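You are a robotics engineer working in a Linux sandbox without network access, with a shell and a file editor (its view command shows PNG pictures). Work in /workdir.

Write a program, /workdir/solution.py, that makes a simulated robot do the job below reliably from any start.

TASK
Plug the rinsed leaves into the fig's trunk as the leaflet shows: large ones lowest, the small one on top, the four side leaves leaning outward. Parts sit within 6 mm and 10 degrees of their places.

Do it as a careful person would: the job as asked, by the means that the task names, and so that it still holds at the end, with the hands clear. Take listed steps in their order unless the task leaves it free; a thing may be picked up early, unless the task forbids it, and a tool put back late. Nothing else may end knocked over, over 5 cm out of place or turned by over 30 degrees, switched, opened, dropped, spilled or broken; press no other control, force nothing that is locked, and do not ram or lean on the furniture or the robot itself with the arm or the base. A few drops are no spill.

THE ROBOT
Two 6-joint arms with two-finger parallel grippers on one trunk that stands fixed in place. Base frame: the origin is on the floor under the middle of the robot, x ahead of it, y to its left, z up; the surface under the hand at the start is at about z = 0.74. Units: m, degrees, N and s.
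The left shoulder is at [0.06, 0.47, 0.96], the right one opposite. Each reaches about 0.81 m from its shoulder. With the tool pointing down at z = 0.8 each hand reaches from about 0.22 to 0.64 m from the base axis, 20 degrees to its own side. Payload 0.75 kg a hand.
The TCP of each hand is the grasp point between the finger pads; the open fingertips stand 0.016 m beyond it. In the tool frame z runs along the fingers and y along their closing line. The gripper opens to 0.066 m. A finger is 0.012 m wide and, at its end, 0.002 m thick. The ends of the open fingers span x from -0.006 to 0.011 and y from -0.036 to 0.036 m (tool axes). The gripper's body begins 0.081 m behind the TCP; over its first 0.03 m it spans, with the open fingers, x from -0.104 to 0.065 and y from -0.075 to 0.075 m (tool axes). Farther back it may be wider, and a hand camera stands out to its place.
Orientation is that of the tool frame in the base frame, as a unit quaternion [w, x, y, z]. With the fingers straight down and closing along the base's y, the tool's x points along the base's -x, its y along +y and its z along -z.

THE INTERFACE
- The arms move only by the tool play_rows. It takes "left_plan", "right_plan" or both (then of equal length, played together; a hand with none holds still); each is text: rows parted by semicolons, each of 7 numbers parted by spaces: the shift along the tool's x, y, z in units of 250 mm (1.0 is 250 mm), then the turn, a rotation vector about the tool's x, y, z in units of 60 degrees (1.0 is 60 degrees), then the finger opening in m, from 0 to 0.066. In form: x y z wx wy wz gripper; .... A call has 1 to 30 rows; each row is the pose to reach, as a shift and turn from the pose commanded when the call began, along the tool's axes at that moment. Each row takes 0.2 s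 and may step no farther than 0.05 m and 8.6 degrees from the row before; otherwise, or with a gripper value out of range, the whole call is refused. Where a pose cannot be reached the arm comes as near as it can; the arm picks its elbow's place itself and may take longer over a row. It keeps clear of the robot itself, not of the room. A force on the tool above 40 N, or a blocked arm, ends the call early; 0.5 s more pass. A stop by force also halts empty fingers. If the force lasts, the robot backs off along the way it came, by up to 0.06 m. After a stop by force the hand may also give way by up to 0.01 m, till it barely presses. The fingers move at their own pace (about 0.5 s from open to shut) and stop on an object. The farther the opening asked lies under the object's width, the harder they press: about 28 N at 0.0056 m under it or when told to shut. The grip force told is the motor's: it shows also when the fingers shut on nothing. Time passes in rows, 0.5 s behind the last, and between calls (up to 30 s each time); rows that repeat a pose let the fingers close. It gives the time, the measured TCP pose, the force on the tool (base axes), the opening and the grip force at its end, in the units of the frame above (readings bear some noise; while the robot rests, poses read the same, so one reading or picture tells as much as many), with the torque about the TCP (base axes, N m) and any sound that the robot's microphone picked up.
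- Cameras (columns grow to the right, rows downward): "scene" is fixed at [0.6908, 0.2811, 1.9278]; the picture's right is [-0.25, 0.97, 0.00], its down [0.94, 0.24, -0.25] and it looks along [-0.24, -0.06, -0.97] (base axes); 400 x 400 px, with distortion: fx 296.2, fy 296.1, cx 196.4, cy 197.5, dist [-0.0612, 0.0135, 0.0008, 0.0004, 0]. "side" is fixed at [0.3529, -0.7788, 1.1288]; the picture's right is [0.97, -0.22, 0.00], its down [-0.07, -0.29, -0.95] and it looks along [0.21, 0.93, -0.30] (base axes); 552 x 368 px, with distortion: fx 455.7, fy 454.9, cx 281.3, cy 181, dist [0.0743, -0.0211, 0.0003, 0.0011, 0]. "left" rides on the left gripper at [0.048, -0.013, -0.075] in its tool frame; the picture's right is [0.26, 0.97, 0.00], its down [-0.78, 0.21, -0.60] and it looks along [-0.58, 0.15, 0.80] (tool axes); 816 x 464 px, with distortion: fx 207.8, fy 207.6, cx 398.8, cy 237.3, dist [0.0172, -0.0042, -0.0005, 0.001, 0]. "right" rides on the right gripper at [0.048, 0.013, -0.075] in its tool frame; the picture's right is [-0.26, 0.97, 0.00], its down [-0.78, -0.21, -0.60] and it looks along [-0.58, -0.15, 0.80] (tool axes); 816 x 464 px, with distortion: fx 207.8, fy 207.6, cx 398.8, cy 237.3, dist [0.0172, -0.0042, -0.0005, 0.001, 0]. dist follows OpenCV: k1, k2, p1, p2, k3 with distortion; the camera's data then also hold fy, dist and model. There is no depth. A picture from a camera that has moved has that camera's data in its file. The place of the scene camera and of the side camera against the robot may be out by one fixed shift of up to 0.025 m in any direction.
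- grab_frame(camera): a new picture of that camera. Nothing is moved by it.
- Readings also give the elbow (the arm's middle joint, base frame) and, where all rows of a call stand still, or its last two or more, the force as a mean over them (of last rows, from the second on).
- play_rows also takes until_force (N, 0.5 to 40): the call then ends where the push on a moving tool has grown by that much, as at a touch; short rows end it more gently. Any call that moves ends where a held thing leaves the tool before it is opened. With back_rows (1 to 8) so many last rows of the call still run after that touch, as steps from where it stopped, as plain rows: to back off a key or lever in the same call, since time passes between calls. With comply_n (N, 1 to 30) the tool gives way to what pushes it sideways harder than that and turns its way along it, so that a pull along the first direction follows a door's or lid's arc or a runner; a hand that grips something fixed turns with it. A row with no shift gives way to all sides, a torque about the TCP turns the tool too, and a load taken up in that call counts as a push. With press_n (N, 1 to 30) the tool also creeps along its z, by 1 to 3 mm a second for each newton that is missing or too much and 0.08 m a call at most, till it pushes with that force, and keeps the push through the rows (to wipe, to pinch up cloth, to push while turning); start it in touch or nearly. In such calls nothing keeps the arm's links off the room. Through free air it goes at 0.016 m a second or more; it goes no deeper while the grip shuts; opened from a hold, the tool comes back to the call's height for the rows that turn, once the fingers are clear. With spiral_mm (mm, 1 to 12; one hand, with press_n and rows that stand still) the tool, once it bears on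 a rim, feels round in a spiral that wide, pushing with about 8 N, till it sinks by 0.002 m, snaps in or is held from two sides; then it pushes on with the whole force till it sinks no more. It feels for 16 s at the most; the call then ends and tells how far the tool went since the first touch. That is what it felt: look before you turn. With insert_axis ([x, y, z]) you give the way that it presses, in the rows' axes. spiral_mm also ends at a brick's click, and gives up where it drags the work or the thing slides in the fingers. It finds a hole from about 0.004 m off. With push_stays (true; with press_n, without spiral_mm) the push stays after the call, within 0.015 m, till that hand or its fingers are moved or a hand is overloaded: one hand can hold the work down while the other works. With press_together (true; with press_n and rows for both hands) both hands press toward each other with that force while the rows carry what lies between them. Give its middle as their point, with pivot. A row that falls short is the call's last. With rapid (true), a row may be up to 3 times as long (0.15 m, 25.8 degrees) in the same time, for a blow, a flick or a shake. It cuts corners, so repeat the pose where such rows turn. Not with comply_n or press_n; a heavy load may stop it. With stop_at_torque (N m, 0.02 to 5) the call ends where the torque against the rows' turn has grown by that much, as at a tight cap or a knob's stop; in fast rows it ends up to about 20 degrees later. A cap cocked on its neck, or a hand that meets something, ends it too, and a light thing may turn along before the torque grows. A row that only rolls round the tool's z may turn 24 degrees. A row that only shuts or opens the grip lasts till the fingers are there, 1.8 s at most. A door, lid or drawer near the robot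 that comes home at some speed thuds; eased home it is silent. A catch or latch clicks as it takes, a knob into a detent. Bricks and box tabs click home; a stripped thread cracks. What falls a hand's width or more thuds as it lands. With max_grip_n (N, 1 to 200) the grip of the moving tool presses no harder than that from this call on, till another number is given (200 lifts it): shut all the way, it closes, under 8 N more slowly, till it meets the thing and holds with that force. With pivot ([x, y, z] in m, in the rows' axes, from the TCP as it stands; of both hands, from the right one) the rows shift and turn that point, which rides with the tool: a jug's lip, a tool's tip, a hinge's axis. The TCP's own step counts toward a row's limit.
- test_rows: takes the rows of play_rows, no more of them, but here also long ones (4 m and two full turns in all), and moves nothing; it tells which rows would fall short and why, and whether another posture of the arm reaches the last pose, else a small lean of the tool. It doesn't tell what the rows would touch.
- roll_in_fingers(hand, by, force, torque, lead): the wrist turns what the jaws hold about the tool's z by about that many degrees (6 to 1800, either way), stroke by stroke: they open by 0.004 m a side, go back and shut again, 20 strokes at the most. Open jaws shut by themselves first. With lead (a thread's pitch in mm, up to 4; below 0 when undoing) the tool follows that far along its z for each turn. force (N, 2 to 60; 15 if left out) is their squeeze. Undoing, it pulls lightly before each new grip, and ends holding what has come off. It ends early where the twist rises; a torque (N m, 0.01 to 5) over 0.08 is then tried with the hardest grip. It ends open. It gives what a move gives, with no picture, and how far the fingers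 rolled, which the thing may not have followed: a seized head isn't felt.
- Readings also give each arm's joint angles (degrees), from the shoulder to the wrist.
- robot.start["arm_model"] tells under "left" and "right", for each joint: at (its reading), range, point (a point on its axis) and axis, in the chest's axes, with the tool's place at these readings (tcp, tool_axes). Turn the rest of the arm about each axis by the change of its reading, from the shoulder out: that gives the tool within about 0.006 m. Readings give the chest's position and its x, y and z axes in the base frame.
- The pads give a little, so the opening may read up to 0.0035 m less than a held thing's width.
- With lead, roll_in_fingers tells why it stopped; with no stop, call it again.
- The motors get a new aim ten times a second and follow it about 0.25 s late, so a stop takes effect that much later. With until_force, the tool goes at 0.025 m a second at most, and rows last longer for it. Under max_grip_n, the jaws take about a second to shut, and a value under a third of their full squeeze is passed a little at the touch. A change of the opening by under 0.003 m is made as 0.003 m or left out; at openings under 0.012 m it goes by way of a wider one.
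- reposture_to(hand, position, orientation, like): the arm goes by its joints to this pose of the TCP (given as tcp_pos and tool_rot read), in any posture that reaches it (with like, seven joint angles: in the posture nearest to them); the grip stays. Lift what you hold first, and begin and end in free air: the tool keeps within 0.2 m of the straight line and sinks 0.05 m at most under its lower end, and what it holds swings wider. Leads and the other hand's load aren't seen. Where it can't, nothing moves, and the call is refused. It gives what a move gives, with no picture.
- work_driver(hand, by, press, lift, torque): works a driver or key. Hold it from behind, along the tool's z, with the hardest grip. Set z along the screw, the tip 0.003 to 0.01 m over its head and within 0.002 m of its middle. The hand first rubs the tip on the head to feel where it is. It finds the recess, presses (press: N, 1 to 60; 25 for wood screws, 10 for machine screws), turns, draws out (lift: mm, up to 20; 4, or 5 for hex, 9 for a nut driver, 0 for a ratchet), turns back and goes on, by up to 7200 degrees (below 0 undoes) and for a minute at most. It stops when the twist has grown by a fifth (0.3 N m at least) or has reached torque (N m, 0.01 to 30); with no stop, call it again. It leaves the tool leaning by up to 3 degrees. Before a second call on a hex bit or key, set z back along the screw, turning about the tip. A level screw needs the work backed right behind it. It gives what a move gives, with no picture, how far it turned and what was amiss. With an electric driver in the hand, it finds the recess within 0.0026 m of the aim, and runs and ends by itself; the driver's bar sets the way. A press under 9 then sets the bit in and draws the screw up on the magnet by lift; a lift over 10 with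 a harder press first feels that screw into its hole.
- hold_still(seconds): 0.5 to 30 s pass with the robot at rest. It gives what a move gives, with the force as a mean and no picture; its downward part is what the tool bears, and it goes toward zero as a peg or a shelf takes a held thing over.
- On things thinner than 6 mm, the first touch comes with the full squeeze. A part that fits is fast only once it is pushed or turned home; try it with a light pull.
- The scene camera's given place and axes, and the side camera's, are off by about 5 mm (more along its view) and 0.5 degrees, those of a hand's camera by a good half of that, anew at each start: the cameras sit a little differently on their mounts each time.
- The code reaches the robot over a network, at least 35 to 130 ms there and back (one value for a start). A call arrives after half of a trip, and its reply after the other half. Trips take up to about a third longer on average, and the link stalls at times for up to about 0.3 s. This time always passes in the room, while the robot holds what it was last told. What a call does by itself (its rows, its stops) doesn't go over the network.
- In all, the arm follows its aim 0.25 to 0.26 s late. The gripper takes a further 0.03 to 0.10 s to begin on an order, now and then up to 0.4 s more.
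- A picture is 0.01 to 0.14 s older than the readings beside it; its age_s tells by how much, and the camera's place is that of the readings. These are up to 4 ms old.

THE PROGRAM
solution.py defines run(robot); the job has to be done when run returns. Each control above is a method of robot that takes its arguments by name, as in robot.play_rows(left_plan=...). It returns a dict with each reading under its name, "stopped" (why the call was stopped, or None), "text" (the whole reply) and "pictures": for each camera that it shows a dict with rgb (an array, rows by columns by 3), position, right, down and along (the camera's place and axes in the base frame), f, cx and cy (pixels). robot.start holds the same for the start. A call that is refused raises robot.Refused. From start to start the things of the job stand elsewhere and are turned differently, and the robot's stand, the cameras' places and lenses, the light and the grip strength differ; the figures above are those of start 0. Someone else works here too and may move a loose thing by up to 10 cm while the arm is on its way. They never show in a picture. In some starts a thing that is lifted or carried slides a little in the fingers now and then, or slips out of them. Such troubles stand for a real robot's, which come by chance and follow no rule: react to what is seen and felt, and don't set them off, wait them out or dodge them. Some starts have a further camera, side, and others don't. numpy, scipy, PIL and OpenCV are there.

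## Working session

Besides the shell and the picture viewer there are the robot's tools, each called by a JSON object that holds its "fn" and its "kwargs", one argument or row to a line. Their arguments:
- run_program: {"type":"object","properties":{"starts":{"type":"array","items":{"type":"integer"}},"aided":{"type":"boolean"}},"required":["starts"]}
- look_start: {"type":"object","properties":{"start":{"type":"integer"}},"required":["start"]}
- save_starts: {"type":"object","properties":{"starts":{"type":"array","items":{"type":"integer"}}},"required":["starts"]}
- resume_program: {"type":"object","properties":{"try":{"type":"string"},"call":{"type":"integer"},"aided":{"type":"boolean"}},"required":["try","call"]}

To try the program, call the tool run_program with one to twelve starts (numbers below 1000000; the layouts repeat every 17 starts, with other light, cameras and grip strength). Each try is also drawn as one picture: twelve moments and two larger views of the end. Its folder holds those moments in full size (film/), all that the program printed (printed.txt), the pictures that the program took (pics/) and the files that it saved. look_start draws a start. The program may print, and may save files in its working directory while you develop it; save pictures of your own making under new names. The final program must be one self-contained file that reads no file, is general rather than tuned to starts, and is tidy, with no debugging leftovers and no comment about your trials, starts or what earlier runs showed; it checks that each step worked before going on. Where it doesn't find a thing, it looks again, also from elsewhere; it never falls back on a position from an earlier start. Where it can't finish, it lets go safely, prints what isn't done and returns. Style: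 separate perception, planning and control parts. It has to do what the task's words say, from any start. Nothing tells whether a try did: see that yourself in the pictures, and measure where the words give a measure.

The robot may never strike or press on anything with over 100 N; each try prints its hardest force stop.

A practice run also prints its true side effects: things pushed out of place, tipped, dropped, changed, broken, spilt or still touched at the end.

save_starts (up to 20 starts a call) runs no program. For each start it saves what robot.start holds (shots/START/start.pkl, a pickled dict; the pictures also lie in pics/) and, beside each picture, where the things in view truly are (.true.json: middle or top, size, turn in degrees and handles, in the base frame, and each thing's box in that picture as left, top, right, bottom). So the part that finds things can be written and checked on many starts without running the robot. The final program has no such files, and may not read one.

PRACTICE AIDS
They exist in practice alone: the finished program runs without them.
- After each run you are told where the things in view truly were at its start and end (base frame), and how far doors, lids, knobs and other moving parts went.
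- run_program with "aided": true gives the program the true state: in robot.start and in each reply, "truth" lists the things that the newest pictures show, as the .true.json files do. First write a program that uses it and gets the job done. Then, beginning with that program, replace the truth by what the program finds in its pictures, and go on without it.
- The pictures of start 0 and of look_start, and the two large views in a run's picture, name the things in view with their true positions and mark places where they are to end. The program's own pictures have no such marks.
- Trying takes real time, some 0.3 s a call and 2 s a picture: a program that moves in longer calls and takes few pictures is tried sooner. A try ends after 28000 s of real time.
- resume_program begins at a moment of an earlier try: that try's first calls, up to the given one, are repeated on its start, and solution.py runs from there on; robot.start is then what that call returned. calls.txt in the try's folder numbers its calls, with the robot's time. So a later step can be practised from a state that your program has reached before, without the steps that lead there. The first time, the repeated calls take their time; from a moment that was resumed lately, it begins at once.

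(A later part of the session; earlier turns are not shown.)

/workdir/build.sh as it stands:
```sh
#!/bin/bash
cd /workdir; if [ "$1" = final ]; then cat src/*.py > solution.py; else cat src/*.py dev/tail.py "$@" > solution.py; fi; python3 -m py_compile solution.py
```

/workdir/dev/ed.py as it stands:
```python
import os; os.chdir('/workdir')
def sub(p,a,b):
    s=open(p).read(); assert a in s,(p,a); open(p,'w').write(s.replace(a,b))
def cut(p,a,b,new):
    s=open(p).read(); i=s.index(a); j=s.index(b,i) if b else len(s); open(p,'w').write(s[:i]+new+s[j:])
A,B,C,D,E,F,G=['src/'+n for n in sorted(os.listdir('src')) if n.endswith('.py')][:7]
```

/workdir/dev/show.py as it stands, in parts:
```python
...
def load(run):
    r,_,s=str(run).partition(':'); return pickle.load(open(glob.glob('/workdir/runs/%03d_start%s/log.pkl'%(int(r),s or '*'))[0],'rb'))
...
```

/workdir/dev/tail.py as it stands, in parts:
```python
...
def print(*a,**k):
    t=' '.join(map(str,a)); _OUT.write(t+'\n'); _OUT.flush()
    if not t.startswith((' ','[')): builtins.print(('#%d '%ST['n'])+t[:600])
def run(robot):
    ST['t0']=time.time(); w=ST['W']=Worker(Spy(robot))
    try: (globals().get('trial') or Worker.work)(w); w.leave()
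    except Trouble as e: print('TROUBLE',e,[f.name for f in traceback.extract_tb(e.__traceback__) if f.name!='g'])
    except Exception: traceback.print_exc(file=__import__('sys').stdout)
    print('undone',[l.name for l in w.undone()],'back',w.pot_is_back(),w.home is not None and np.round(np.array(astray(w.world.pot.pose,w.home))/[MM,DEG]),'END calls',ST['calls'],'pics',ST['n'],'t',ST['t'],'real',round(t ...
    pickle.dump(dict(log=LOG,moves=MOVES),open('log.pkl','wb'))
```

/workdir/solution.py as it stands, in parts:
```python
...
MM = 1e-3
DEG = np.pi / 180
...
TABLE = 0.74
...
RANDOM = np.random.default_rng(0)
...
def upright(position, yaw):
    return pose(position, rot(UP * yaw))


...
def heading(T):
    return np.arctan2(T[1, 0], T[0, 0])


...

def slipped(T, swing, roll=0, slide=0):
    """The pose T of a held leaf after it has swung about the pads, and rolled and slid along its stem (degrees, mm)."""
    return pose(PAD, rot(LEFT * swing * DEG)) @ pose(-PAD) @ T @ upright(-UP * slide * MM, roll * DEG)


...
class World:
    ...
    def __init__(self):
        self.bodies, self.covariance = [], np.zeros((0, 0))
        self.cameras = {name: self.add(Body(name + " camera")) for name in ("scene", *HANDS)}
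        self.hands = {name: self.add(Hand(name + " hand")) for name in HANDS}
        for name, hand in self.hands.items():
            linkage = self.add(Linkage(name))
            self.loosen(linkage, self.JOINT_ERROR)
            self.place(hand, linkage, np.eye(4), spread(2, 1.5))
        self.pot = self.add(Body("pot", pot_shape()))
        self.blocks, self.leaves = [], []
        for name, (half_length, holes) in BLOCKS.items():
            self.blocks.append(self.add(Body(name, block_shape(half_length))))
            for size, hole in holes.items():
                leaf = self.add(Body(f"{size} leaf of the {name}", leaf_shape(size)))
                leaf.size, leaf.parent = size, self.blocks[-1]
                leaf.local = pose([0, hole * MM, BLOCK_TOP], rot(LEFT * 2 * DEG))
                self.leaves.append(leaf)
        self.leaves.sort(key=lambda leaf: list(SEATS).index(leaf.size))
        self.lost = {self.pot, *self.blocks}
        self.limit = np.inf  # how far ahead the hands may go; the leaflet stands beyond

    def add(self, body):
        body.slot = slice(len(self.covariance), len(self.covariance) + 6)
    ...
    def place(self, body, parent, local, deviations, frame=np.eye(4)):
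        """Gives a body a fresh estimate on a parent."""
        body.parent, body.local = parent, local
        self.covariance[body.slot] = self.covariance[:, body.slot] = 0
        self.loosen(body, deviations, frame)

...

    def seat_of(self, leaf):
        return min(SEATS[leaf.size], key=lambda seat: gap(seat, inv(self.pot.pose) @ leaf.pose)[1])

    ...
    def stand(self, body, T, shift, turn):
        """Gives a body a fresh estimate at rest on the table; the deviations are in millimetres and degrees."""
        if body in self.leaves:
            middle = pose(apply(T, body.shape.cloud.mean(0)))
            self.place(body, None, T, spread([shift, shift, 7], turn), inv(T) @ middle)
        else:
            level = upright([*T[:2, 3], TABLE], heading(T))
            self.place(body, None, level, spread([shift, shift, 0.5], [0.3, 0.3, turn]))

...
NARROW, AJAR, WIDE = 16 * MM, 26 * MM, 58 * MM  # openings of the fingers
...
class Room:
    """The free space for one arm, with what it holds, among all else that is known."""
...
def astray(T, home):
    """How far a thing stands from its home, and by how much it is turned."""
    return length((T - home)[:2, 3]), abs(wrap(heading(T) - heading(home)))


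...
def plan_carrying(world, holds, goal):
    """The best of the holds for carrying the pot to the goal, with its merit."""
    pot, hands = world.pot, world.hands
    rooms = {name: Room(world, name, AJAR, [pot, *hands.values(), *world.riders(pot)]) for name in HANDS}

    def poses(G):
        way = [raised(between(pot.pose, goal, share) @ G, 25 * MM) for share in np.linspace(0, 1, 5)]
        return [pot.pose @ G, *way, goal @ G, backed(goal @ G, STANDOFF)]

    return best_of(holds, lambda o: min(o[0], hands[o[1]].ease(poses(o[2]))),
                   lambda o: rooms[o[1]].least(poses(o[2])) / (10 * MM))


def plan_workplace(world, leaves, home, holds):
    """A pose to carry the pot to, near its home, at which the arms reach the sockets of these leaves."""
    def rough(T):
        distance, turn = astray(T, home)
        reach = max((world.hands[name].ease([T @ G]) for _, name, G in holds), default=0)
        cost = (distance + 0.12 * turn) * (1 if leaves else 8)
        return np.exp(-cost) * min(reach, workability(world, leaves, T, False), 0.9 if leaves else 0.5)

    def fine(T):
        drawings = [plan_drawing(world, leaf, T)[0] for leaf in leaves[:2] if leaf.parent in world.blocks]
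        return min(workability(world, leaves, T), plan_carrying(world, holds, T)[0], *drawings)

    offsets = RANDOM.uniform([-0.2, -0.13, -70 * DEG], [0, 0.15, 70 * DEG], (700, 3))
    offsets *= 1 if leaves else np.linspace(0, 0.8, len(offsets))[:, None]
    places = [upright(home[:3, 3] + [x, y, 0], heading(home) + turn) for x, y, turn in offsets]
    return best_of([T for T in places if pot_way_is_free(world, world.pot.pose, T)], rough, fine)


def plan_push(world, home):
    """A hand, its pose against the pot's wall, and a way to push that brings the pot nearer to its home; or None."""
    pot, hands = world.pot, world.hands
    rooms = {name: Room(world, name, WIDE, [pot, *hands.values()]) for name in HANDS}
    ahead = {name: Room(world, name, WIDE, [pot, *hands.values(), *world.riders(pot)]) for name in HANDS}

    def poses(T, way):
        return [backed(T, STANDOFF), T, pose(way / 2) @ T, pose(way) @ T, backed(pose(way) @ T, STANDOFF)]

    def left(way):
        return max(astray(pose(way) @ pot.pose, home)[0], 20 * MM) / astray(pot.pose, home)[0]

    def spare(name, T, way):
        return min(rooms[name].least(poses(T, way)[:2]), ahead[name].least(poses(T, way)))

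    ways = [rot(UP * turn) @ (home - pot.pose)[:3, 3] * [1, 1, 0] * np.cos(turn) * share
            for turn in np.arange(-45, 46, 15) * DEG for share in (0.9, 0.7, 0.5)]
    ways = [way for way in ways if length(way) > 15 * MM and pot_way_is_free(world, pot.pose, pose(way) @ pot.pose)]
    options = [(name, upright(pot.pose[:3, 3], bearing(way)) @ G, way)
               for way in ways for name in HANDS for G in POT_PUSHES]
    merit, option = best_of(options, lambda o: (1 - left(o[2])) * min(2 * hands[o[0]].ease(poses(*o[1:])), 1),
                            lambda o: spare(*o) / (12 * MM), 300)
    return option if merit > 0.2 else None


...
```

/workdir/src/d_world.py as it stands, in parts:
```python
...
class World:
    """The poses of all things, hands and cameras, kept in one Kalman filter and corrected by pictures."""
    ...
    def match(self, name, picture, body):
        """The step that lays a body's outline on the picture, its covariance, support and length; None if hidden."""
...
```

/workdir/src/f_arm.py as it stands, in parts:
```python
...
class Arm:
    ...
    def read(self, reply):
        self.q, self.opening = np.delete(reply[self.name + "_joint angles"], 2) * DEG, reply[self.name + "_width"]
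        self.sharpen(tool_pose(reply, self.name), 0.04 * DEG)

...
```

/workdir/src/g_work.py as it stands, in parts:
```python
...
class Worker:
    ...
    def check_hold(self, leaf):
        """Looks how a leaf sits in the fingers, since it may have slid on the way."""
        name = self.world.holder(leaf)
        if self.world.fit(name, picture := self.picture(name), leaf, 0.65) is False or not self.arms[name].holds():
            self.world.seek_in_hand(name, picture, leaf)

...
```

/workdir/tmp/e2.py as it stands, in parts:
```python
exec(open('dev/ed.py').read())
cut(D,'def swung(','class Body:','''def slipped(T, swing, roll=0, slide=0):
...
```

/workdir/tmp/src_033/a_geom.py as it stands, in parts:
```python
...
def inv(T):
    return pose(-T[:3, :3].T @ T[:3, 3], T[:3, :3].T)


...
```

View /workdir/tmp/a.png

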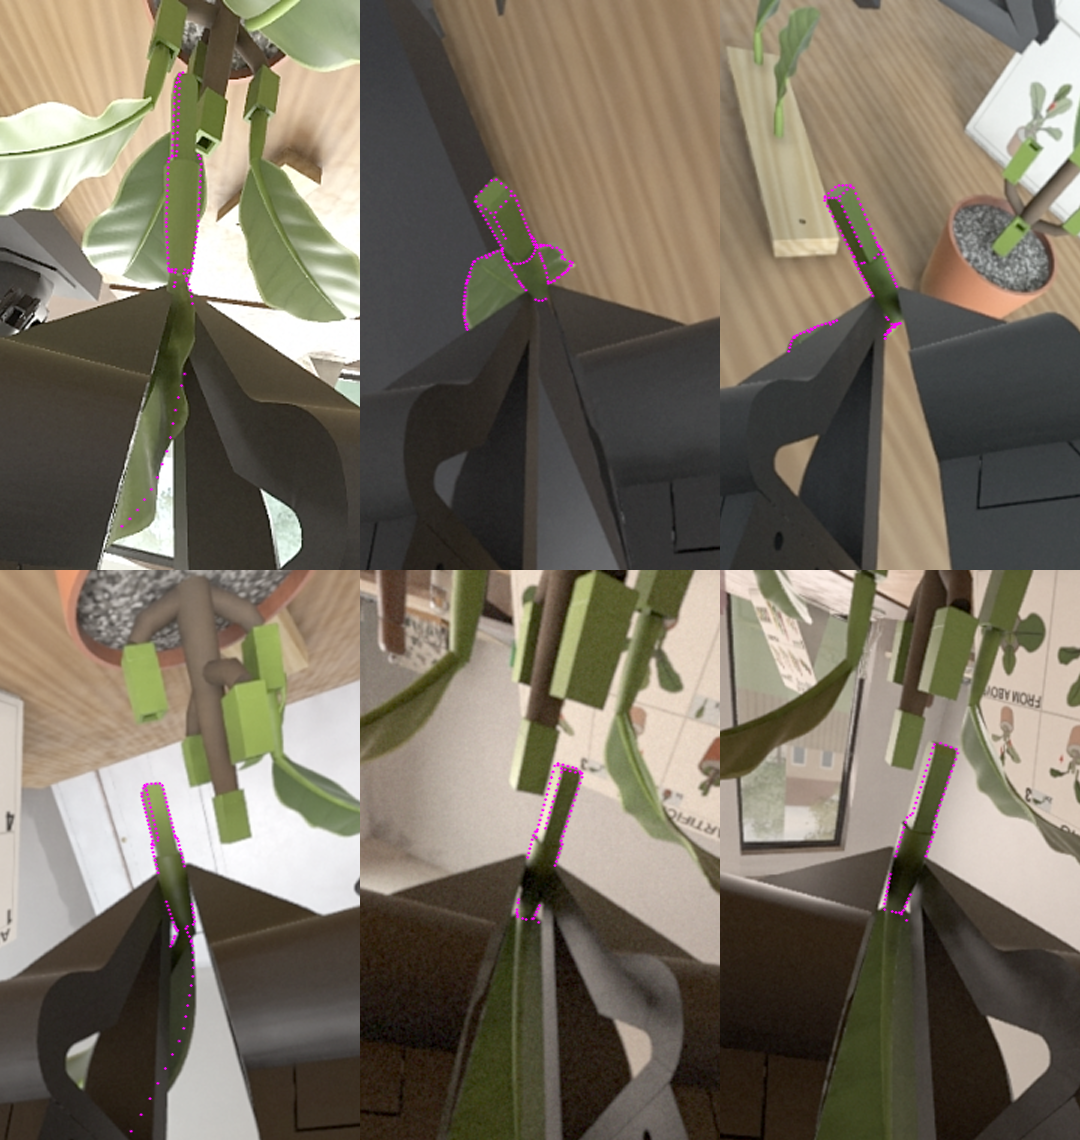

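```bash
cd /workdir && sed -i 's/self.picture(name), leaf, 0.65) is False/self.picture(name), leaf, 0.55) is False/' src/g_work.py && ./build.sh && awk 'length>120' src/*.py
```

```text
(no output)
```

{"fn": "run_program", "kwargs": {
  "starts": [74,75,78,81,84,86]
}}

```text
start 74: the program ran to its end; ended at 788 s after 524 calls; force stops 0; side effects: none; picture: runs/034_start74/film.png
truly, at the start (base frame, m): potted fig trunk middle [0.582, -0.028, 0.829], turned -66.0 degrees; medium fig leaf middle [0.513, 0.351, 0.8], turned 18.0 degrees; small fig leaf middle [0.524, 0.244, 0.801], turned 18.0 degrees; large fig leaf middle [0.598, 0.158, 0.795], turned 18.0 degrees; large fig leaf middle [0.546, -0.189, 0.795], turned -27.0 degrees; medium fig leaf middle [0.479, -0.273, 0.8], turned -27.0 degrees; drying block middle [0.47, -0.209, 0.751], turned -117.0 degrees
truly, at the end (base frame, m): potted fig trunk middle [0.584, -0.031, 0.829], turned -65.0 degrees; medium fig leaf middle [0.644, -0.003, 0.923], turned 25.0 degrees; small fig leaf middle [0.598, -0.026, 0.957], turned 25.0 degrees; large fig leaf middle [0.546, 0.047, 0.891], turned 115.0 degrees; large fig leaf middle [0.619, -0.11, 0.891], turned -65.0 degrees; medium fig leaf middle [0.525, -0.059, 0.923], turned -155.0 degrees; drying block middle [0.468, -0.211, 0.751], turned -117.0 degrees; drying block middle [0.509, 0.24, 0.751], turned -72.0 degrees
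#232 undone [] back True [8. 0.] END calls 524 pics 232 t 788.4 real 997 cpu 130

start 75: the program ran to its end; ended at 840 s after 528 calls; force stops 0; side effects: none; picture: runs/034_start75/film.png
truly, at the start (base frame, m): potted fig trunk middle [0.606, -0.098, 0.829], turned -114.0 degrees; medium fig leaf middle [0.52, 0.344, 0.8], turned 21.0 degrees; small fig leaf middle [0.536, 0.238, 0.801], turned 21.0 degrees; large fig leaf middle [0.615, 0.156, 0.795], turned 21.0 degrees; large fig leaf middle [0.58, -0.29, 0.795], turned -31.0 degrees; medium fig leaf middle [0.509, -0.37, 0.8], turned -31.0 degrees; drying block middle [0.503, -0.305, 0.751], turned -121.0 degrees; drying block middle [0.523, 0.233, 0.751], turned -69.0 degrees
truly, at the end (base frame, m): potted fig trunk middle [0.576, -0.07, 0.829], turned -116.0 degrees; medium fig leaf middle [0.516, -0.043, 0.923], turned 154.0 degrees; small fig leaf middle [0.562, -0.066, 0.957], turned 154.0 degrees; large fig leaf middle [0.612, 0.008, 0.891], turned 64.0 degrees; large fig leaf middle [0.537, -0.148, 0.891], turned -116.0 degrees; medium fig leaf middle [0.635, -0.099, 0.923], turned -26.0 degrees; drying block middle [0.503, -0.305, 0.751], turned -121.0 degrees; drying block middle [0.523, 0.232, 0.751], turned -69.0 degrees
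#239 undone [] back True [31.  2.] END calls 528 pics 239 t 839.6 real 1068 cpu 134

start 78: the program ran to its end; ended at 833 s after 561 calls; force stops 0; side effects: none; picture: runs/034_start78/film.png
truly, at the start (base frame, m): potted fig trunk middle [0.602, -0.083, 0.829], turned -124.0 degrees; medium fig leaf middle [0.493, 0.327, 0.8], turned -14.0 degrees; small fig leaf middle [0.446, 0.23, 0.801], turned -14.0 degrees; large fig leaf middle [0.464, 0.118, 0.795], turned -14.0 degrees; large fig leaf middle [0.538, -0.266, 0.795], turned 7.0 degrees; medium fig leaf middle [0.53, -0.373, 0.8], turned 7.0 degrees; drying block middle [0.432, 0.234, 0.751], turned -104.0 degrees; drying block middle [0.486, -0.325, 0.751], turned -83.0 degrees
truly, at the end (base frame, m): potted fig trunk middle [0.575, -0.064, 0.829], turned -133.0 degrees; medium fig leaf middle [0.527, -0.019, 0.923], turned 137.0 degrees; small fig leaf middle [0.564, -0.054, 0.957], turned 137.0 degrees; large fig leaf middle [0.633, 0.0, 0.891], turned 47.0 degrees; large fig leaf middle [0.516, -0.127, 0.891], turned -133.0 degrees; medium fig leaf middle [0.622, -0.11, 0.923], turned -43.0 degrees; drying block middle [0.432, 0.233, 0.751], turned -104.0 degrees; drying block middle [0.486, -0.326, 0.751], turned -83.0 degrees
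#259 undone [] back True [32. 10.] END calls 561 pics 259 t 833.3 real 1095 cpu 136

start 81: the program ran to its end; ended at 777 s after 508 calls; force stops 0; side effects: none; picture: runs/034_start81/film.png
truly, at the start (base frame, m): potted fig trunk middle [0.642, -0.076, 0.829], turned -97.0 degrees; medium fig leaf middle [0.512, 0.307, 0.8], turned -7.0 degrees; small fig leaf middle [0.475, 0.206, 0.801], turned -7.0 degrees; large fig leaf middle [0.505, 0.096, 0.795], turned -7.0 degrees; large fig leaf middle [0.587, -0.256, 0.795], turned 10.0 degrees; medium fig leaf middle [0.584, -0.363, 0.8], turned 10.0 degrees; drying block middle [0.461, 0.208, 0.751], turned -97.0 degrees; drying block middle [0.538, -0.318, 0.751], turned -80.0 degrees
truly, at the end (base frame, m): potted fig trunk middle [0.624, -0.072, 0.829], turned -91.0 degrees; medium fig leaf middle [0.69, -0.072, 0.923], turned -1.0 degrees; small fig leaf middle [0.639, -0.072, 0.957], turned -1.0 degrees; large fig leaf middle [0.626, 0.014, 0.891], turned 89.0 degrees; large fig leaf middle [0.622, -0.159, 0.891], turned -91.0 degrees; medium fig leaf middle [0.559, -0.071, 0.923], turned 179.0 degrees; drying block middle [0.459, 0.21, 0.751], turned -97.0 degrees; drying block middle [0.539, -0.318, 0.751], turned -80.0 degrees
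#221 undone [] back True [19.  5.] END calls 508 pics 221 t 777.3 real 1004 cpu 116

start 84: the program ran to its end; ended at 941 s after 603 calls; force stops 0; side effects: none; picture: runs/034_start84/film.png
truly, at the start (base frame, m): potted fig trunk middle [0.597, -0.082, 0.829], turned -116.0 degrees; medium fig leaf middle [0.489, 0.326, 0.8], turned -25.0 degrees; small fig leaf middle [0.423, 0.241, 0.801], turned -25.0 degrees; large fig leaf middle [0.419, 0.127, 0.795], turned -25.0 degrees; large fig leaf middle [0.543, -0.305, 0.795], turned 32.0 degrees; medium fig leaf middle [0.582, -0.405, 0.8], turned 32.0 degrees; drying block middle [0.41, 0.247, 0.751], turned -115.0 degrees; drying block middle [0.522, -0.381, 0.751], turned -58.0 degrees
truly, at the end (base frame, m): potted fig trunk middle [0.577, -0.067, 0.829], turned -128.0 degrees; medium fig leaf middle [0.524, -0.027, 0.923], turned 141.0 degrees; small fig leaf middle [0.565, -0.058, 0.957], turned 142.0 degrees; large fig leaf middle [0.629, 0.002, 0.891], turned 52.0 degrees; large fig leaf middle [0.525, -0.135, 0.891], turned -128.0 degrees; medium fig leaf middle [0.627, -0.109, 0.923], turned -38.0 degrees; drying block middle [0.41, 0.247, 0.751], turned -115.0 degrees
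#17 Trying again: the left arm was stopped: stopped in row 5 (left hand): the held thing left the tool; the commanded pose is now the measured one.
#162 Trying again: there is no free way for the right arm.
#262 undone [] back True [31. 11.] END calls 603 pics 262 t 940.8 real 1189 cpu 157

start 86: the program ran to its end; ended at 785 s after 531 calls; force stops 0; side effects: none; picture: runs/034_start86/film.png
truly, at the start (base frame, m): potted fig trunk middle [0.585, -0.07, 0.829], turned -76.0 degrees; medium fig leaf middle [0.498, 0.267, 0.8], turned 18.0 degrees; small fig leaf middle [0.508, 0.16, 0.801], turned 18.0 degrees; large fig leaf middle [0.582, 0.073, 0.795], turned 18.0 degrees; large fig leaf middle [0.479, -0.225, 0.795], turned 20.0 degrees; medium fig leaf middle [0.494, -0.331, 0.8], turned 20.0 degrees; drying block middle [0.494, 0.156, 0.751], turned -72.0 degrees; drying block middle [0.442, -0.294, 0.751], turned -70.0 degrees
truly, at the end (base frame, m): potted fig trunk middle [0.585, -0.066, 0.829], turned -75.0 degrees; medium fig leaf middle [0.649, -0.049, 0.923], turned 15.0 degrees; small fig leaf middle [0.6, -0.063, 0.957], turned 15.0 degrees; large fig leaf middle [0.561, 0.017, 0.891], turned 105.0 degrees; large fig leaf middle [0.609, -0.149, 0.891], turned -75.0 degrees; medium fig leaf middle [0.522, -0.084, 0.923], turned -165.0 degrees; drying block middle [0.442, -0.293, 0.751], turned -71.0 degrees; drying block middle [0.494, 0.157, 0.751], turned -72.0 degrees
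#230 undone [] back True [8. 0.] END calls 531 pics 230 t 785.4 real 1009 cpu 129
```

```bash
cd /workdir && ls runs/034_start75 | head -20; cat tmp/s5.py; grep -h -A4 "skim" runs/034_start*/trace.txt | grep -E "skim|sees pot" | cut -c1-200; grep -n "no free way" -B32 -A12 runs/034_start84/trace.txt | cut -c1-160
```

```text
calls.txt
film
film.png
log.pkl
pics
printed.txt
solution.py
trace.txt
exec(open('/workdir/dev/show.py').read().split("if __name__")[0])
import re
for f in sorted(glob.glob('/workdir/runs/02[45]_start*/log.pkl')+glob.glob('/workdir/runs/03[03]_start*/log.pkl'),key=lambda f:(int(f.split('start')[1].split('/')[0])%17,f)):
    log=pickle.load(open(f,'rb'))['log']; names=[b.name for b in World().bodies]; k=names.index('pot'); L={e['n']:e for e in log}
    tr=open(f.replace('log.pkl','trace.txt')).read().split('\n'); home=None; out=[]; n=0; pend=None; back=False
    for l in tr:
        if (m:=re.match(r'\s+#(\d+) s sees pot: True',l)):
            n=int(m.group(1)); T=L[n]['after']['b'][k][1]
            if home is None: home=T
            if pend: d=(T-home)[:2,3]*1e3; out.append('%s(%.0f %.0f %.0f°)'%(pend,d[0],d[1],wrap(heading(T)-heading(home))/DEG)); pend=None
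        if 'put_pot_back' in l: back=True
        if re.match(r'\[.*\] carry_pot',l): pend='BACK' if back else 'c'
        if re.match(r'\[.*\] push_pot',l): pend='p'
    s=int(f.split('start')[1].split('/')[0]); print('L%d'%(s%17),s,'home %.3f %.3f %.0f'%(home[0,3],home[1,3],heading(home)/DEG),' '.join(out[:6]))
    skim [[0, 0, 0, 0, 0, -1, -1, -1, 0, -1, -1], [13, 15, 18, 22, 26, 30, 34, 38, 37, 37, -10]] [ 8.8  8.7 -1.1  4. ]
    skim [[0, 1, 1, 5, 5, 1, 2, 3, 1, 3, 1], [13, 16, 17, 15, 11, 10, 10, 10, 10, 10, -9]] [-0.9 -3.7  1.2  1.4]
    skim [[0, 1, 1, 1, 2, 2, 2, 2, 2, 2, 2], [12, 14, 16, 17, 18, 18, 18, 18, 17, 17, -12]] [ 6.4 -5.9  2.2  1.3]
    skim [[0, 0, 1, 1, 2, 2, 2, 2, 3, 3, 2], [14, 17, 19, 20, 21, 22, 22, 22, 21, 20, -12]] [ 4.6 -5.3  2.4  1.8]
    skim [[0, -1, -2, -3, -3, -4, -5, -6, -6, -6, -6], [13, 16, 22, 28, 36, 41, 42, 42, 43, 43, 10]] [ 2.1 -5.7 -6.   4.9]
    skim [[0, 1, 1, 1, 5, 9, 1, 4, 4, 4, 4], [14, 17, 18, 20, 18, 9, 9, 8, 6, 5, -12]] [-4.   1.5  3.9  0.8]
    skim [[0, 0, 0, 0, 0, 1, 3, 2, 3, 3, 1], [13, 16, 19, 22, 25, 27, 27, 26, 26, 25, -11]] [-0.7 -2.7  0.9  2.7]
    skim [[0, -1, -1, -2, -3, -4, -5, -5, 9, 17, -6], [14, 17, 22, 28, 36, 42, 43, 43, 29, 10, -1]] [-2.3 -2.5 -6.1  2.3]
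    skim [[0, 0, 0, 0, 1, 1, 1, 1, 1, 2, 2], [14, 17, 20, 22, 24, 26, 27, 28, 29, 30, -14]] [ 2.4 -5.   1.7  2.3]
    skim [[0, 0, 1, 2, 7, 4, 1, 2, 2, 2, 1], [15, 17, 19, 20, 15, 11, 11, 11, 11, 11, -7]] [-1.3 -3.1  1.2  1.4]
532-    glide l [ 0.3 -0.5  2.3  0.3] F [-3.  6.  3.]
533-    glide l [0.  0.1 0.  0.1] F [-2.  3. -0.]
534- [c351 t542 r707 cpu94] let_go left
535-    grip l 0.016 -> 0.0161
536-    glide l [ 0.1  0.6 -2.4  0.3] F [ 2. -6. -5.]
537-    glide l [ 0.1 -1.1 -1.5  0.3] F [ 1. -6. -6.]
538-   #155 l sees pot: True n279 s0.82 m0 [-0.4  0.4 -0.1 -0.   0.   0.1]
539-   #155 l sees medium leaf: True n59 s0.89 m2 [ 0.2 -0.1 -0.9 -1.3  3.5  0.4]
540-   #156 r sees pot: True n209 s0.83 m0 [-0.   0.2 -0.   0.1  0.2 -0.1]
541-   #156 r sees medium leaf: True n106 s0.96 m2 [ 0.4  0.2  0.5  0.9 -1.   0.9]
542-[c356 t548 r713 cpu95] survey 
543-   #157 s sees pot: True n172 s0.82 m0 [ 0.2 -0.2 -0.   0.  -0.1  0.2]
544-   #157 s sees long block: True n135 s0.84 m0 [ 0.1 -0.   0.2  0.1 -0.   0. ]
545-   #157 s sees short block: True n109 s0.78 m0 [-0.1 -0.1 -0.  -0.   0.   0. ]
546-[c357 t548 r714 cpu96] plant medium leaf of the short block
547-[c357 t548 r714 cpu96] draw medium leaf of the short block
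548- [c357 t548 r714 cpu96] take right medium leaf of the short block short block
549- [c357 t548 r714 cpu96] travel right
550-   #158 r sees short block: True n238 s0.89 m2 [ 0.2  2.2 -5.1 -0.2  0.1  1.2]
551-    glide r [ 0.7 -0.6 -1.2  0.5] F [-4. -0.  3.]
552-   #159 r sees short block: True n260 s0.90 m1 [ 0.3  0.3 -0.1  0.1 -0.3  0.3]
553-    glide r [-0.2 -0.3 -1.2  0.4] F [-3.  1.  3.]
554-   #160 r sees short block: True n271 s0.89 m0 [-0.2  0.1  0.2  0.   0.   0. ]
555-    glide r [-0.1 -0.   0.3  0.1] F [-3.  1.  3.]
556-   #161 r sees short block: True n270 s0.86 m0 [ 0.1  0.3  0.2  0.1 -0.1 -0.2]
557-    grip r 0 -> 0.0069
558-    glide r [-0.   0.2 -1.1  0.4] F [ 4. -0. -5.]
559-   #162 r sees medium leaf: True n114 s0.94 m1 [-0.7 -0.4  1.   0.1 -0.2 -1.1]
560-   #162 r sees short block: True n72 s1.00 m1 [-0.6 -1.1 -0.2 -0.1  0.1 -0.2]
561-[c368 t566 r730 cpu97] hand_over medium leaf of the short block
562- [c368 t566 r731 cpu98] travel right
563- [c368 t566 r731 cpu98] rest left
564:Trying again: there is no free way for the right arm.
565-[c369 t576 r750 cpu107] recover 
566- [c369 t576 r750 cpu107] withdraw left
567- [c369 t576 r750 cpu107] rest left
568- [c370 t583 r756 cpu107] withdraw right
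569- [c370 t583 r756 cpu107] rest right
570- [c372 t588 r762 cpu107] withdraw left
571- [c372 t588 r762 cpu107] rest left
572- [c373 t589 r763 cpu107] withdraw right
573- [c373 t589 r763 cpu107] rest right
574-[c374 t590 r764 cpu107] survey 
575-   #163 s sees pot: True n245 s0.85 m0 [ 0.  -0.2 -0.2 -0.1 -0.  -0. ]
576-   #163 s sees long block: True n134 s0.83 m0 [ 0.  -0.   0.2  0.1 -0.   0. ]
```

```bash
cd /workdir && cat > tmp/s10.py <<'E'
exec(open('/workdir/dev/show.py').read().split("if __name__")[0])
import re
names=[b.name for b in World().bodies]; k=names.index('pot'); c=names.index('scene camera')
for f in sorted(glob.glob('/workdir/runs/034_start*/log.pkl')):
    L={e['n']:e for e in pickle.load(open(f,'rb'))['log']}
    tr=open(f.replace('log.pkl','trace.txt')).read().split('\n')
    i=next(i for i,l in enumerate(tr) if 'grip' in l and ' 0 ->' in l)
    n0=[int(m.group(1)) for l in tr[:i] if (m:=re.match(r'\s+#(\d+) . sees pot',l))][-1]
    n1=[int(m.group(1)) for l in tr if (m:=re.match(r'\s+#(\d+) s sees pot',l))][-1]
    S0,S1=L[n0]['after']['b'],L[n1]['after']['b']
    h=S1[c][1]@inv(S0[c][1])@S0[k][1]
    print(f[14:25],'plain',np.round((S1[k][1]-S0[k][1])[:3,3]*1e3),'by camera',np.round((S1[k][1]-h)[:3,3]*1e3))
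E
python3 tmp/s10.py; grep -n "home" src/g_work.py
```

```text
034_start74 plain [-5. -6. -0.] by camera [ 0. -2.  4.]
034_start75 plain [-26.  18.   0.] by camera [-29.  27.   1.]
034_start78 plain [-26.  19.   0.] by camera [-28.  19.   4.]
034_start81 plain [-18.  -7.   0.] by camera [-19.   5.   3.]
034_start84 plain [-27.  15.   0.] by camera [-21.  15.   3.]
034_start86 plain [-1. -7. -0.] by camera [ 0.  3. -1.]
13:        self.home = None  # where the pot stood before it was carried off
220:        self.home = pot.pose if self.home is None else self.home
235:            merit, goal = plan_workplace(world, leaves, pot.pose if self.home is None else self.home, holds)
369:    def push_home(self, leaf, seat, cameras):
405:            return self.push_home(leaf, seat, [leaf.hand])
420:        self.push_home(leaf, seat, cameras)
442:        if astray(world.pot.pose, self.home)[1] < 15 * DEG and (push := plan_push(world, self.home)):
445:        merit, goal = plan_workplace(world, [], self.home, holds)
457:        return self.home is None or np.less(astray(self.world.pot.pose, self.home), (40 * MM, 22 * DEG)).all()
```

```bash
cd /workdir && python3 - <<'E'
exec(open('dev/ed.py').read())
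sub(G,'''        self.home = None  # where the pot stood before it was carried off
''','')
sub(G,'''        self.home = pot.pose if self.home is None else self.home
''','''        world.mark_home()
''')
sub(G,'plan_workplace(world, leaves, pot.pose if self.home is None else self.home, holds)','plan_workplace(world, leaves, holds)')
sub(G,'astray(world.pot.pose, self.home)[1] < 15 * DEG and (push := plan_push(world, self.home))','astray(world.pot.pose, world.home())[1] < 15 * DEG and (push := plan_push(world))')
sub(G,'plan_workplace(world, [], self.home, holds)','plan_workplace(world, [], holds)')
sub(G,'return self.home is None or np.less(astray(self.world.pot.pose, self.home), (40 * MM, 22 * DEG)).all()','return np.less(astray(self.world.pot.pose, self.world.home()), (40 * MM, 22 * DEG)).all()')
sub(E,'def plan_workplace(world, leaves, home, holds):','def plan_workplace(world, leaves, holds):')
sub(E,'''    offsets = RANDOM.uniform([-0.2, -0.13, -70 * DEG], [0, 0.15, 70 * DEG], (700, 3))
''','''    home, offsets = world.home(), RANDOM.uniform([-0.2, -0.13, -70 * DEG], [0, 0.15, 70 * DEG], (700, 3))
''')
sub(E,'def plan_push(world, home):','def plan_push(world):')
sub(E,'''    pot, hands = world.pot, world.hands
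    rooms = {name: Room(world, name, WIDE, [pot''','''    pot, hands, home = world.pot, world.hands, world.home()
    rooms = {name: Room(world, name, WIDE, [pot''')
sub(D,'''        self.limit = np.inf  # how far ahead the hands may go; the leaflet stands beyond
''','''        self.limit = np.inf  # how far ahead the hands may go; the leaflet stands beyond
        self.mark = None  # the pot's first pose, in the frame of the scene camera
''')
sub(D,'''    def seat_of(self, leaf):''','''    def mark_home(self):
        self.mark = inv(self.cameras["scene"].pose) @ self.pot.pose if self.mark is None else self.mark

    def home(self):
        """Where the pot stood before it was carried off."""
        return on_table(self.pot.pose if self.mark is None else self.cameras["scene"].pose @ self.mark)

    def seat_of(self, leaf):''')
sub(D,'''            level = upright([*T[:2, 3], TABLE], heading(T))
            self.place(body, None, level, spread''','''            self.place(body, None, on_table(T), spread''')
sub(D,'''def slipped(T, swing''','''def on_table(T):
    return upright([*T[:2, 3], TABLE], heading(T))


def slipped(T, swing''')
sub('dev/tail.py',"w.home is not None and np.round(np.array(astray(w.world.pot.pose,w.home))/[MM,DEG])","np.round(np.array(astray(w.world.pot.pose,w.world.home()))/[MM,DEG])")
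E
./build.sh; awk 'length>120' src/*.py; python3 -m pyflakes solution.py 2>&1 | head; sed -n 1,177p src/b_models.py
```

```text
python3.13: No module named pyflakes
# ==================================================================== models of the things

UNSEEN, SHOOT, BLADE, BLACK, CLAY, WOOD, BARK = range(7)  # the looks of a part; UNSEEN ones are not tracked


@dataclasses.dataclass
class Shape:
    """A union of convex parts."""

    planes: np.ndarray  # the faces of all parts, part by part
    counts: np.ndarray  # the number of faces of each part
    tones: np.ndarray  # the look of each part
    edges: np.ndarray  # samples along the edges: the point, the stretch it stands for, the normals of both faces
    owners: np.ndarray  # the part of each sample
    cloud: np.ndarray  # points spread over the surface

    @staticmethod
    def convex(points, tone, grain):
        hull = ConvexHull(points)
        edges = []
        for face, neighbours in enumerate(hull.neighbors):
            for corner, other in enumerate(neighbours):
                normals = hull.equations[[face, other], :3]
                if face < other and normals[0] @ normals[1] < 0.9999:
                    a, b = points[np.delete(hull.simplices[face], corner)]
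                    count = int(length(b - a) / (grain / 2)) + 1
                    edges += [[a + (b - a) * (k + 0.5) / count, (b - a) / count, *normals] for k in range(count)]
        edges = np.array(edges)
        shares = RANDOM.dirichlet(np.ones(3), int(8 * hull.area / grain ** 2) + 8)
        cloud = np.vstack([edges[:, 0], *(shares @ points[simplex] for simplex in hull.simplices)])
        cloud = cloud[np.unique(np.round(cloud / grain), axis=0, return_index=True)[1]]
        bounds = np.r_[np.c_[np.eye(3), -points.max(0)], np.c_[-np.eye(3), points.min(0)]]
        planes = np.unique(np.r_[hull.equations, bounds].round(6) + 0.0, axis=0)
        return Shape(planes, np.array([len(planes)]), np.array([tone]), edges, np.zeros(len(edges), int), cloud)

    @staticmethod
    def union(shapes):
        firsts = np.cumsum([0] + [len(s.counts) for s in shapes])
        shapes = [dataclasses.replace(s, owners=s.owners + first) for s, first in zip(shapes, firsts)]
        return Shape(*(np.concatenate([getattr(s, f.name) for s in shapes]) for f in dataclasses.fields(Shape)))

    def moved(self, T):
        edges = (self.edges.reshape(-1, 3) @ T[:3, :3].T).reshape(-1, 4, 3)
        edges[:, 0] += T[:3, 3]
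        return dataclasses.replace(self, planes=self.planes @ inv(T), edges=edges, cloud=apply(T, self.cloud))

    def firsts(self):
        return np.cumsum(self.counts) - self.counts

    def bounds(self):
        return self.cloud.min(0), self.cloud.max(0)

    def distance(self, points, most=40 * MM):
        """How near the nearest of the points comes; rather too little than too much."""
        points = points[np.all((points > self.bounds[0] - most) & (points < self.bounds[1] + most), 1)]
        heights = points @ self.planes[:, :3].T + self.planes[:, 3]
        return np.maximum.reduceat(heights, self.firsts, 1).min(initial=most)

    def hits(self, eye, points):
        """For the ray from the eye through each point and for each part: how far out it enters, or infinity."""
        slopes = unit(points - eye) @ self.planes[:, :3].T + 1e-12
        spans = -(self.planes[:, :3] @ eye + self.planes[:, 3]) / slopes
        enter = np.maximum.reduceat(np.where(slopes < 0, spans, -np.inf), self.firsts, 1)
        leave = np.minimum.reduceat(np.where(slopes > 0, spans, np.inf), self.firsts, 1)
        return np.where((enter < leave) & (enter > 0), enter, np.inf)


def box(centre, half, tone=UNSEEN, grain=8):
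    """A cuboid, from millimetres."""
    return Shape.convex(corners(centre, half) * MM, tone, grain * MM)


def solid(points, tone=UNSEEN, grain=3):
    """The hull of several sets of points, from millimetres."""
    return Shape.convex(np.vstack(points) * MM, tone, grain * MM)


PEG, STEM = 18 * MM, 27 * MM  # their lengths below and above a leaf's origin; a leaf leans along its x
BLADES = {"large": (1.5, 135, 37, 54, 40.5),  # start of the midrib, its length, first slant, bend; half width
          "medium": (1.0, 103.5, 25, 45, 32),
          "small": (0.3, 76, 8, 30, 24)}


def midrib_of(size, along):
    """Points at these shares of the way along a blade's midrib, in millimetres, and the blade's normals there."""
    start, span, slant, bend, _ = BLADES[size]
    angle = (slant + bend * np.r_[0, along]) * DEG
    normal = np.c_[-np.cos(angle), 0 * angle, np.sin(angle)]
    return [start, 0, STEM / MM] + (normal[1:] - normal[0]) * span / (bend * DEG), normal[1:]


@functools.cache
def leaf_shape(size):
    along = np.array([0, 0.04, 0.1, 0.2, 0.3, 0.4, 0.5, 0.6, 0.7, 0.8, 0.88, 0.95, 1])
    width = np.array([0.05, 0.25, 0.43, 0.64, 0.705, 0.77, 0.93, 1, 0.955, 0.82, 0.635, 0.39, 0.04]) * BLADES[size][-1]
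    midrib, normal = midrib_of(size, along)
    parts = [box([0, 0, -9], [2.75, 2.75, 9], SHOOT, 3), solid([ring(4.22, 0), ring(4.17, 15), ring(3.05, 27)], SHOOT)]
    for side in (LEFT, -LEFT):
        margin = midrib + width[:, None] * (side + 0.2 * normal)
        for k in range(len(along) - 1):
            quad = np.r_[midrib[k:k + 2], margin[k:k + 2]]
            parts.append(solid([quad + 0.4 * normal[k], quad - 0.4 * normal[k]], BLADE, 6))
    return Shape.union(parts)


LYING = {"large": [(0.57, 0, -0.82), (-0.53, 0.57, 0.63)],  # up, in a fallen leaf's frame: on its back, and arched
         "medium": [(0.78, 0, -0.63), (-0.69, 0.57, 0.45)],
         "small": [(0.97, 0, -0.24), (-0.84, 0.5, 0.21)]}


def lying_poses(size, count, tilt=0.0):
    """Random poses in which a leaf comes to rest about the origin of a table; tilted, it leans on something."""
    ups, poses = unit(sorted({(x, side * y, z) for x, y, z in LYING[size] for side in (1, -1)})), []
    for up in unit(ups[np.arange(count) % len(ups)] + RANDOM.normal(size=(count, 3)) * tilt):
        ahead = unit(np.cross(LEFT, up))
        axes = rot(UP * RANDOM.uniform(-np.pi, np.pi)) @ [ahead, np.cross(up, ahead), up]
        points = leaf_shape(size).cloud @ axes.T
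        poses.append(pose(-np.r_[points[:, :2].mean(0), points[:, 2].min()], axes))
    return poses


SEATS = {"large": [upright([0, side * 28 * MM, 118 * MM], side * 90 * DEG) for side in (1, -1)],
         "medium": [upright([side * 28 * MM, 0, 146 * MM], (1 - side) * 90 * DEG) for side in (1, -1)],
         "small": [upright([0, 0, 178 * MM], turn * DEG) for turn in (0, 180)]}
POT_RADIUS = 52 * MM


@functools.cache
def pot_shape():
    parts = [solid([ring(44, 0, 36), ring(POT_RADIUS / MM, 80, 36)], CLAY, 8),
             solid([ring(7.9, 78), ring(6, 155)], BARK)]
    for seat in SEATS["large"] + SEATS["medium"] + SEATS["small"][:1]:
        parts.append(box([0, 0, -11.5], [5.95, 5.95, 11.5], SHOOT, 3).moved(seat))
    for seat in SEATS["large"] + SEATS["medium"]:
        branch = solid([corners([0, 0, -25], [4, 4, 2]), corners([-6, 0, -30], 4), corners([-22, 0, -37], 4)])
        parts.append(branch.moved(seat))
    return Shape.union(parts)


BLOCK_TOP = 22 * MM
BLOCKS = {"long block": (125, {"large": -105, "small": 0, "medium": 105}),  # half length; the leaves' holes
          "short block": (72.5, {"large": 52.5, "medium": -52.5})}


def block_shape(half_length):
    return box([0, 0, 11], [28, half_length, 11], WOOD)


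PAD = np.array([3.7, 0, 8]) * MM  # the point of the tool's frame at which the pads take a stem
FINGERTIP = np.array([4.3, 0, 16]) * MM


@functools.cache
def hand_parts():
    """The finger on the side of +y, with its pad at y = 0, the other finger, and the gripper's body."""
    stations = np.array([(16, 9.2, -0.6, 0, 1.8), (-30, 18.2, -17.9, 4.7, 22.4), (-37, 19.6, -20.4, 5.4, 24.9),
                         (-44, 27, -23, 6.1, 25.7), (-52, 28, -25.7, 6.9, 26.7), (-57, 24, -24, 7.3, 27.3),
                         (-70, 20, -22, 7, 28)])
    sections = np.array([[(x, y, s[0]) for x in s[1:3] for y in s[3:]] for s in stations])
    fingers = [Shape.union([solid(sections[k:k + 2] * [1, side, 1], BLACK if k < 4 else UNSEEN, 4 if k < 1 else 7)
                            for k in range(len(sections) - 1)]) for side in (1, -1)]
    housing = [(x, y, z) for x, z in ((-38, -103), (-38, -131), (-97, -95), (-107, -116), (-68, -135))
               for y in (-24, 24)]
    body = [box([0, 0, -84], [20, 75, 14], grain=12), box([46, 0, -84], [20, 27, 15], grain=12),
            box([-5, 0, -110], [34, 21, 24], grain=12), solid([housing], grain=12),
            solid([ring(34, -130, 8), ring(34, -225, 8)], grain=14)]
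    return *fingers, Shape.union(body)


@functools.lru_cache(32)
def hand_shape(opening):
    one, other, body = hand_parts()
    return Shape.union([one.moved(pose(LEFT * opening / 2)), other.moved(pose(-LEFT * opening / 2)), body])
```

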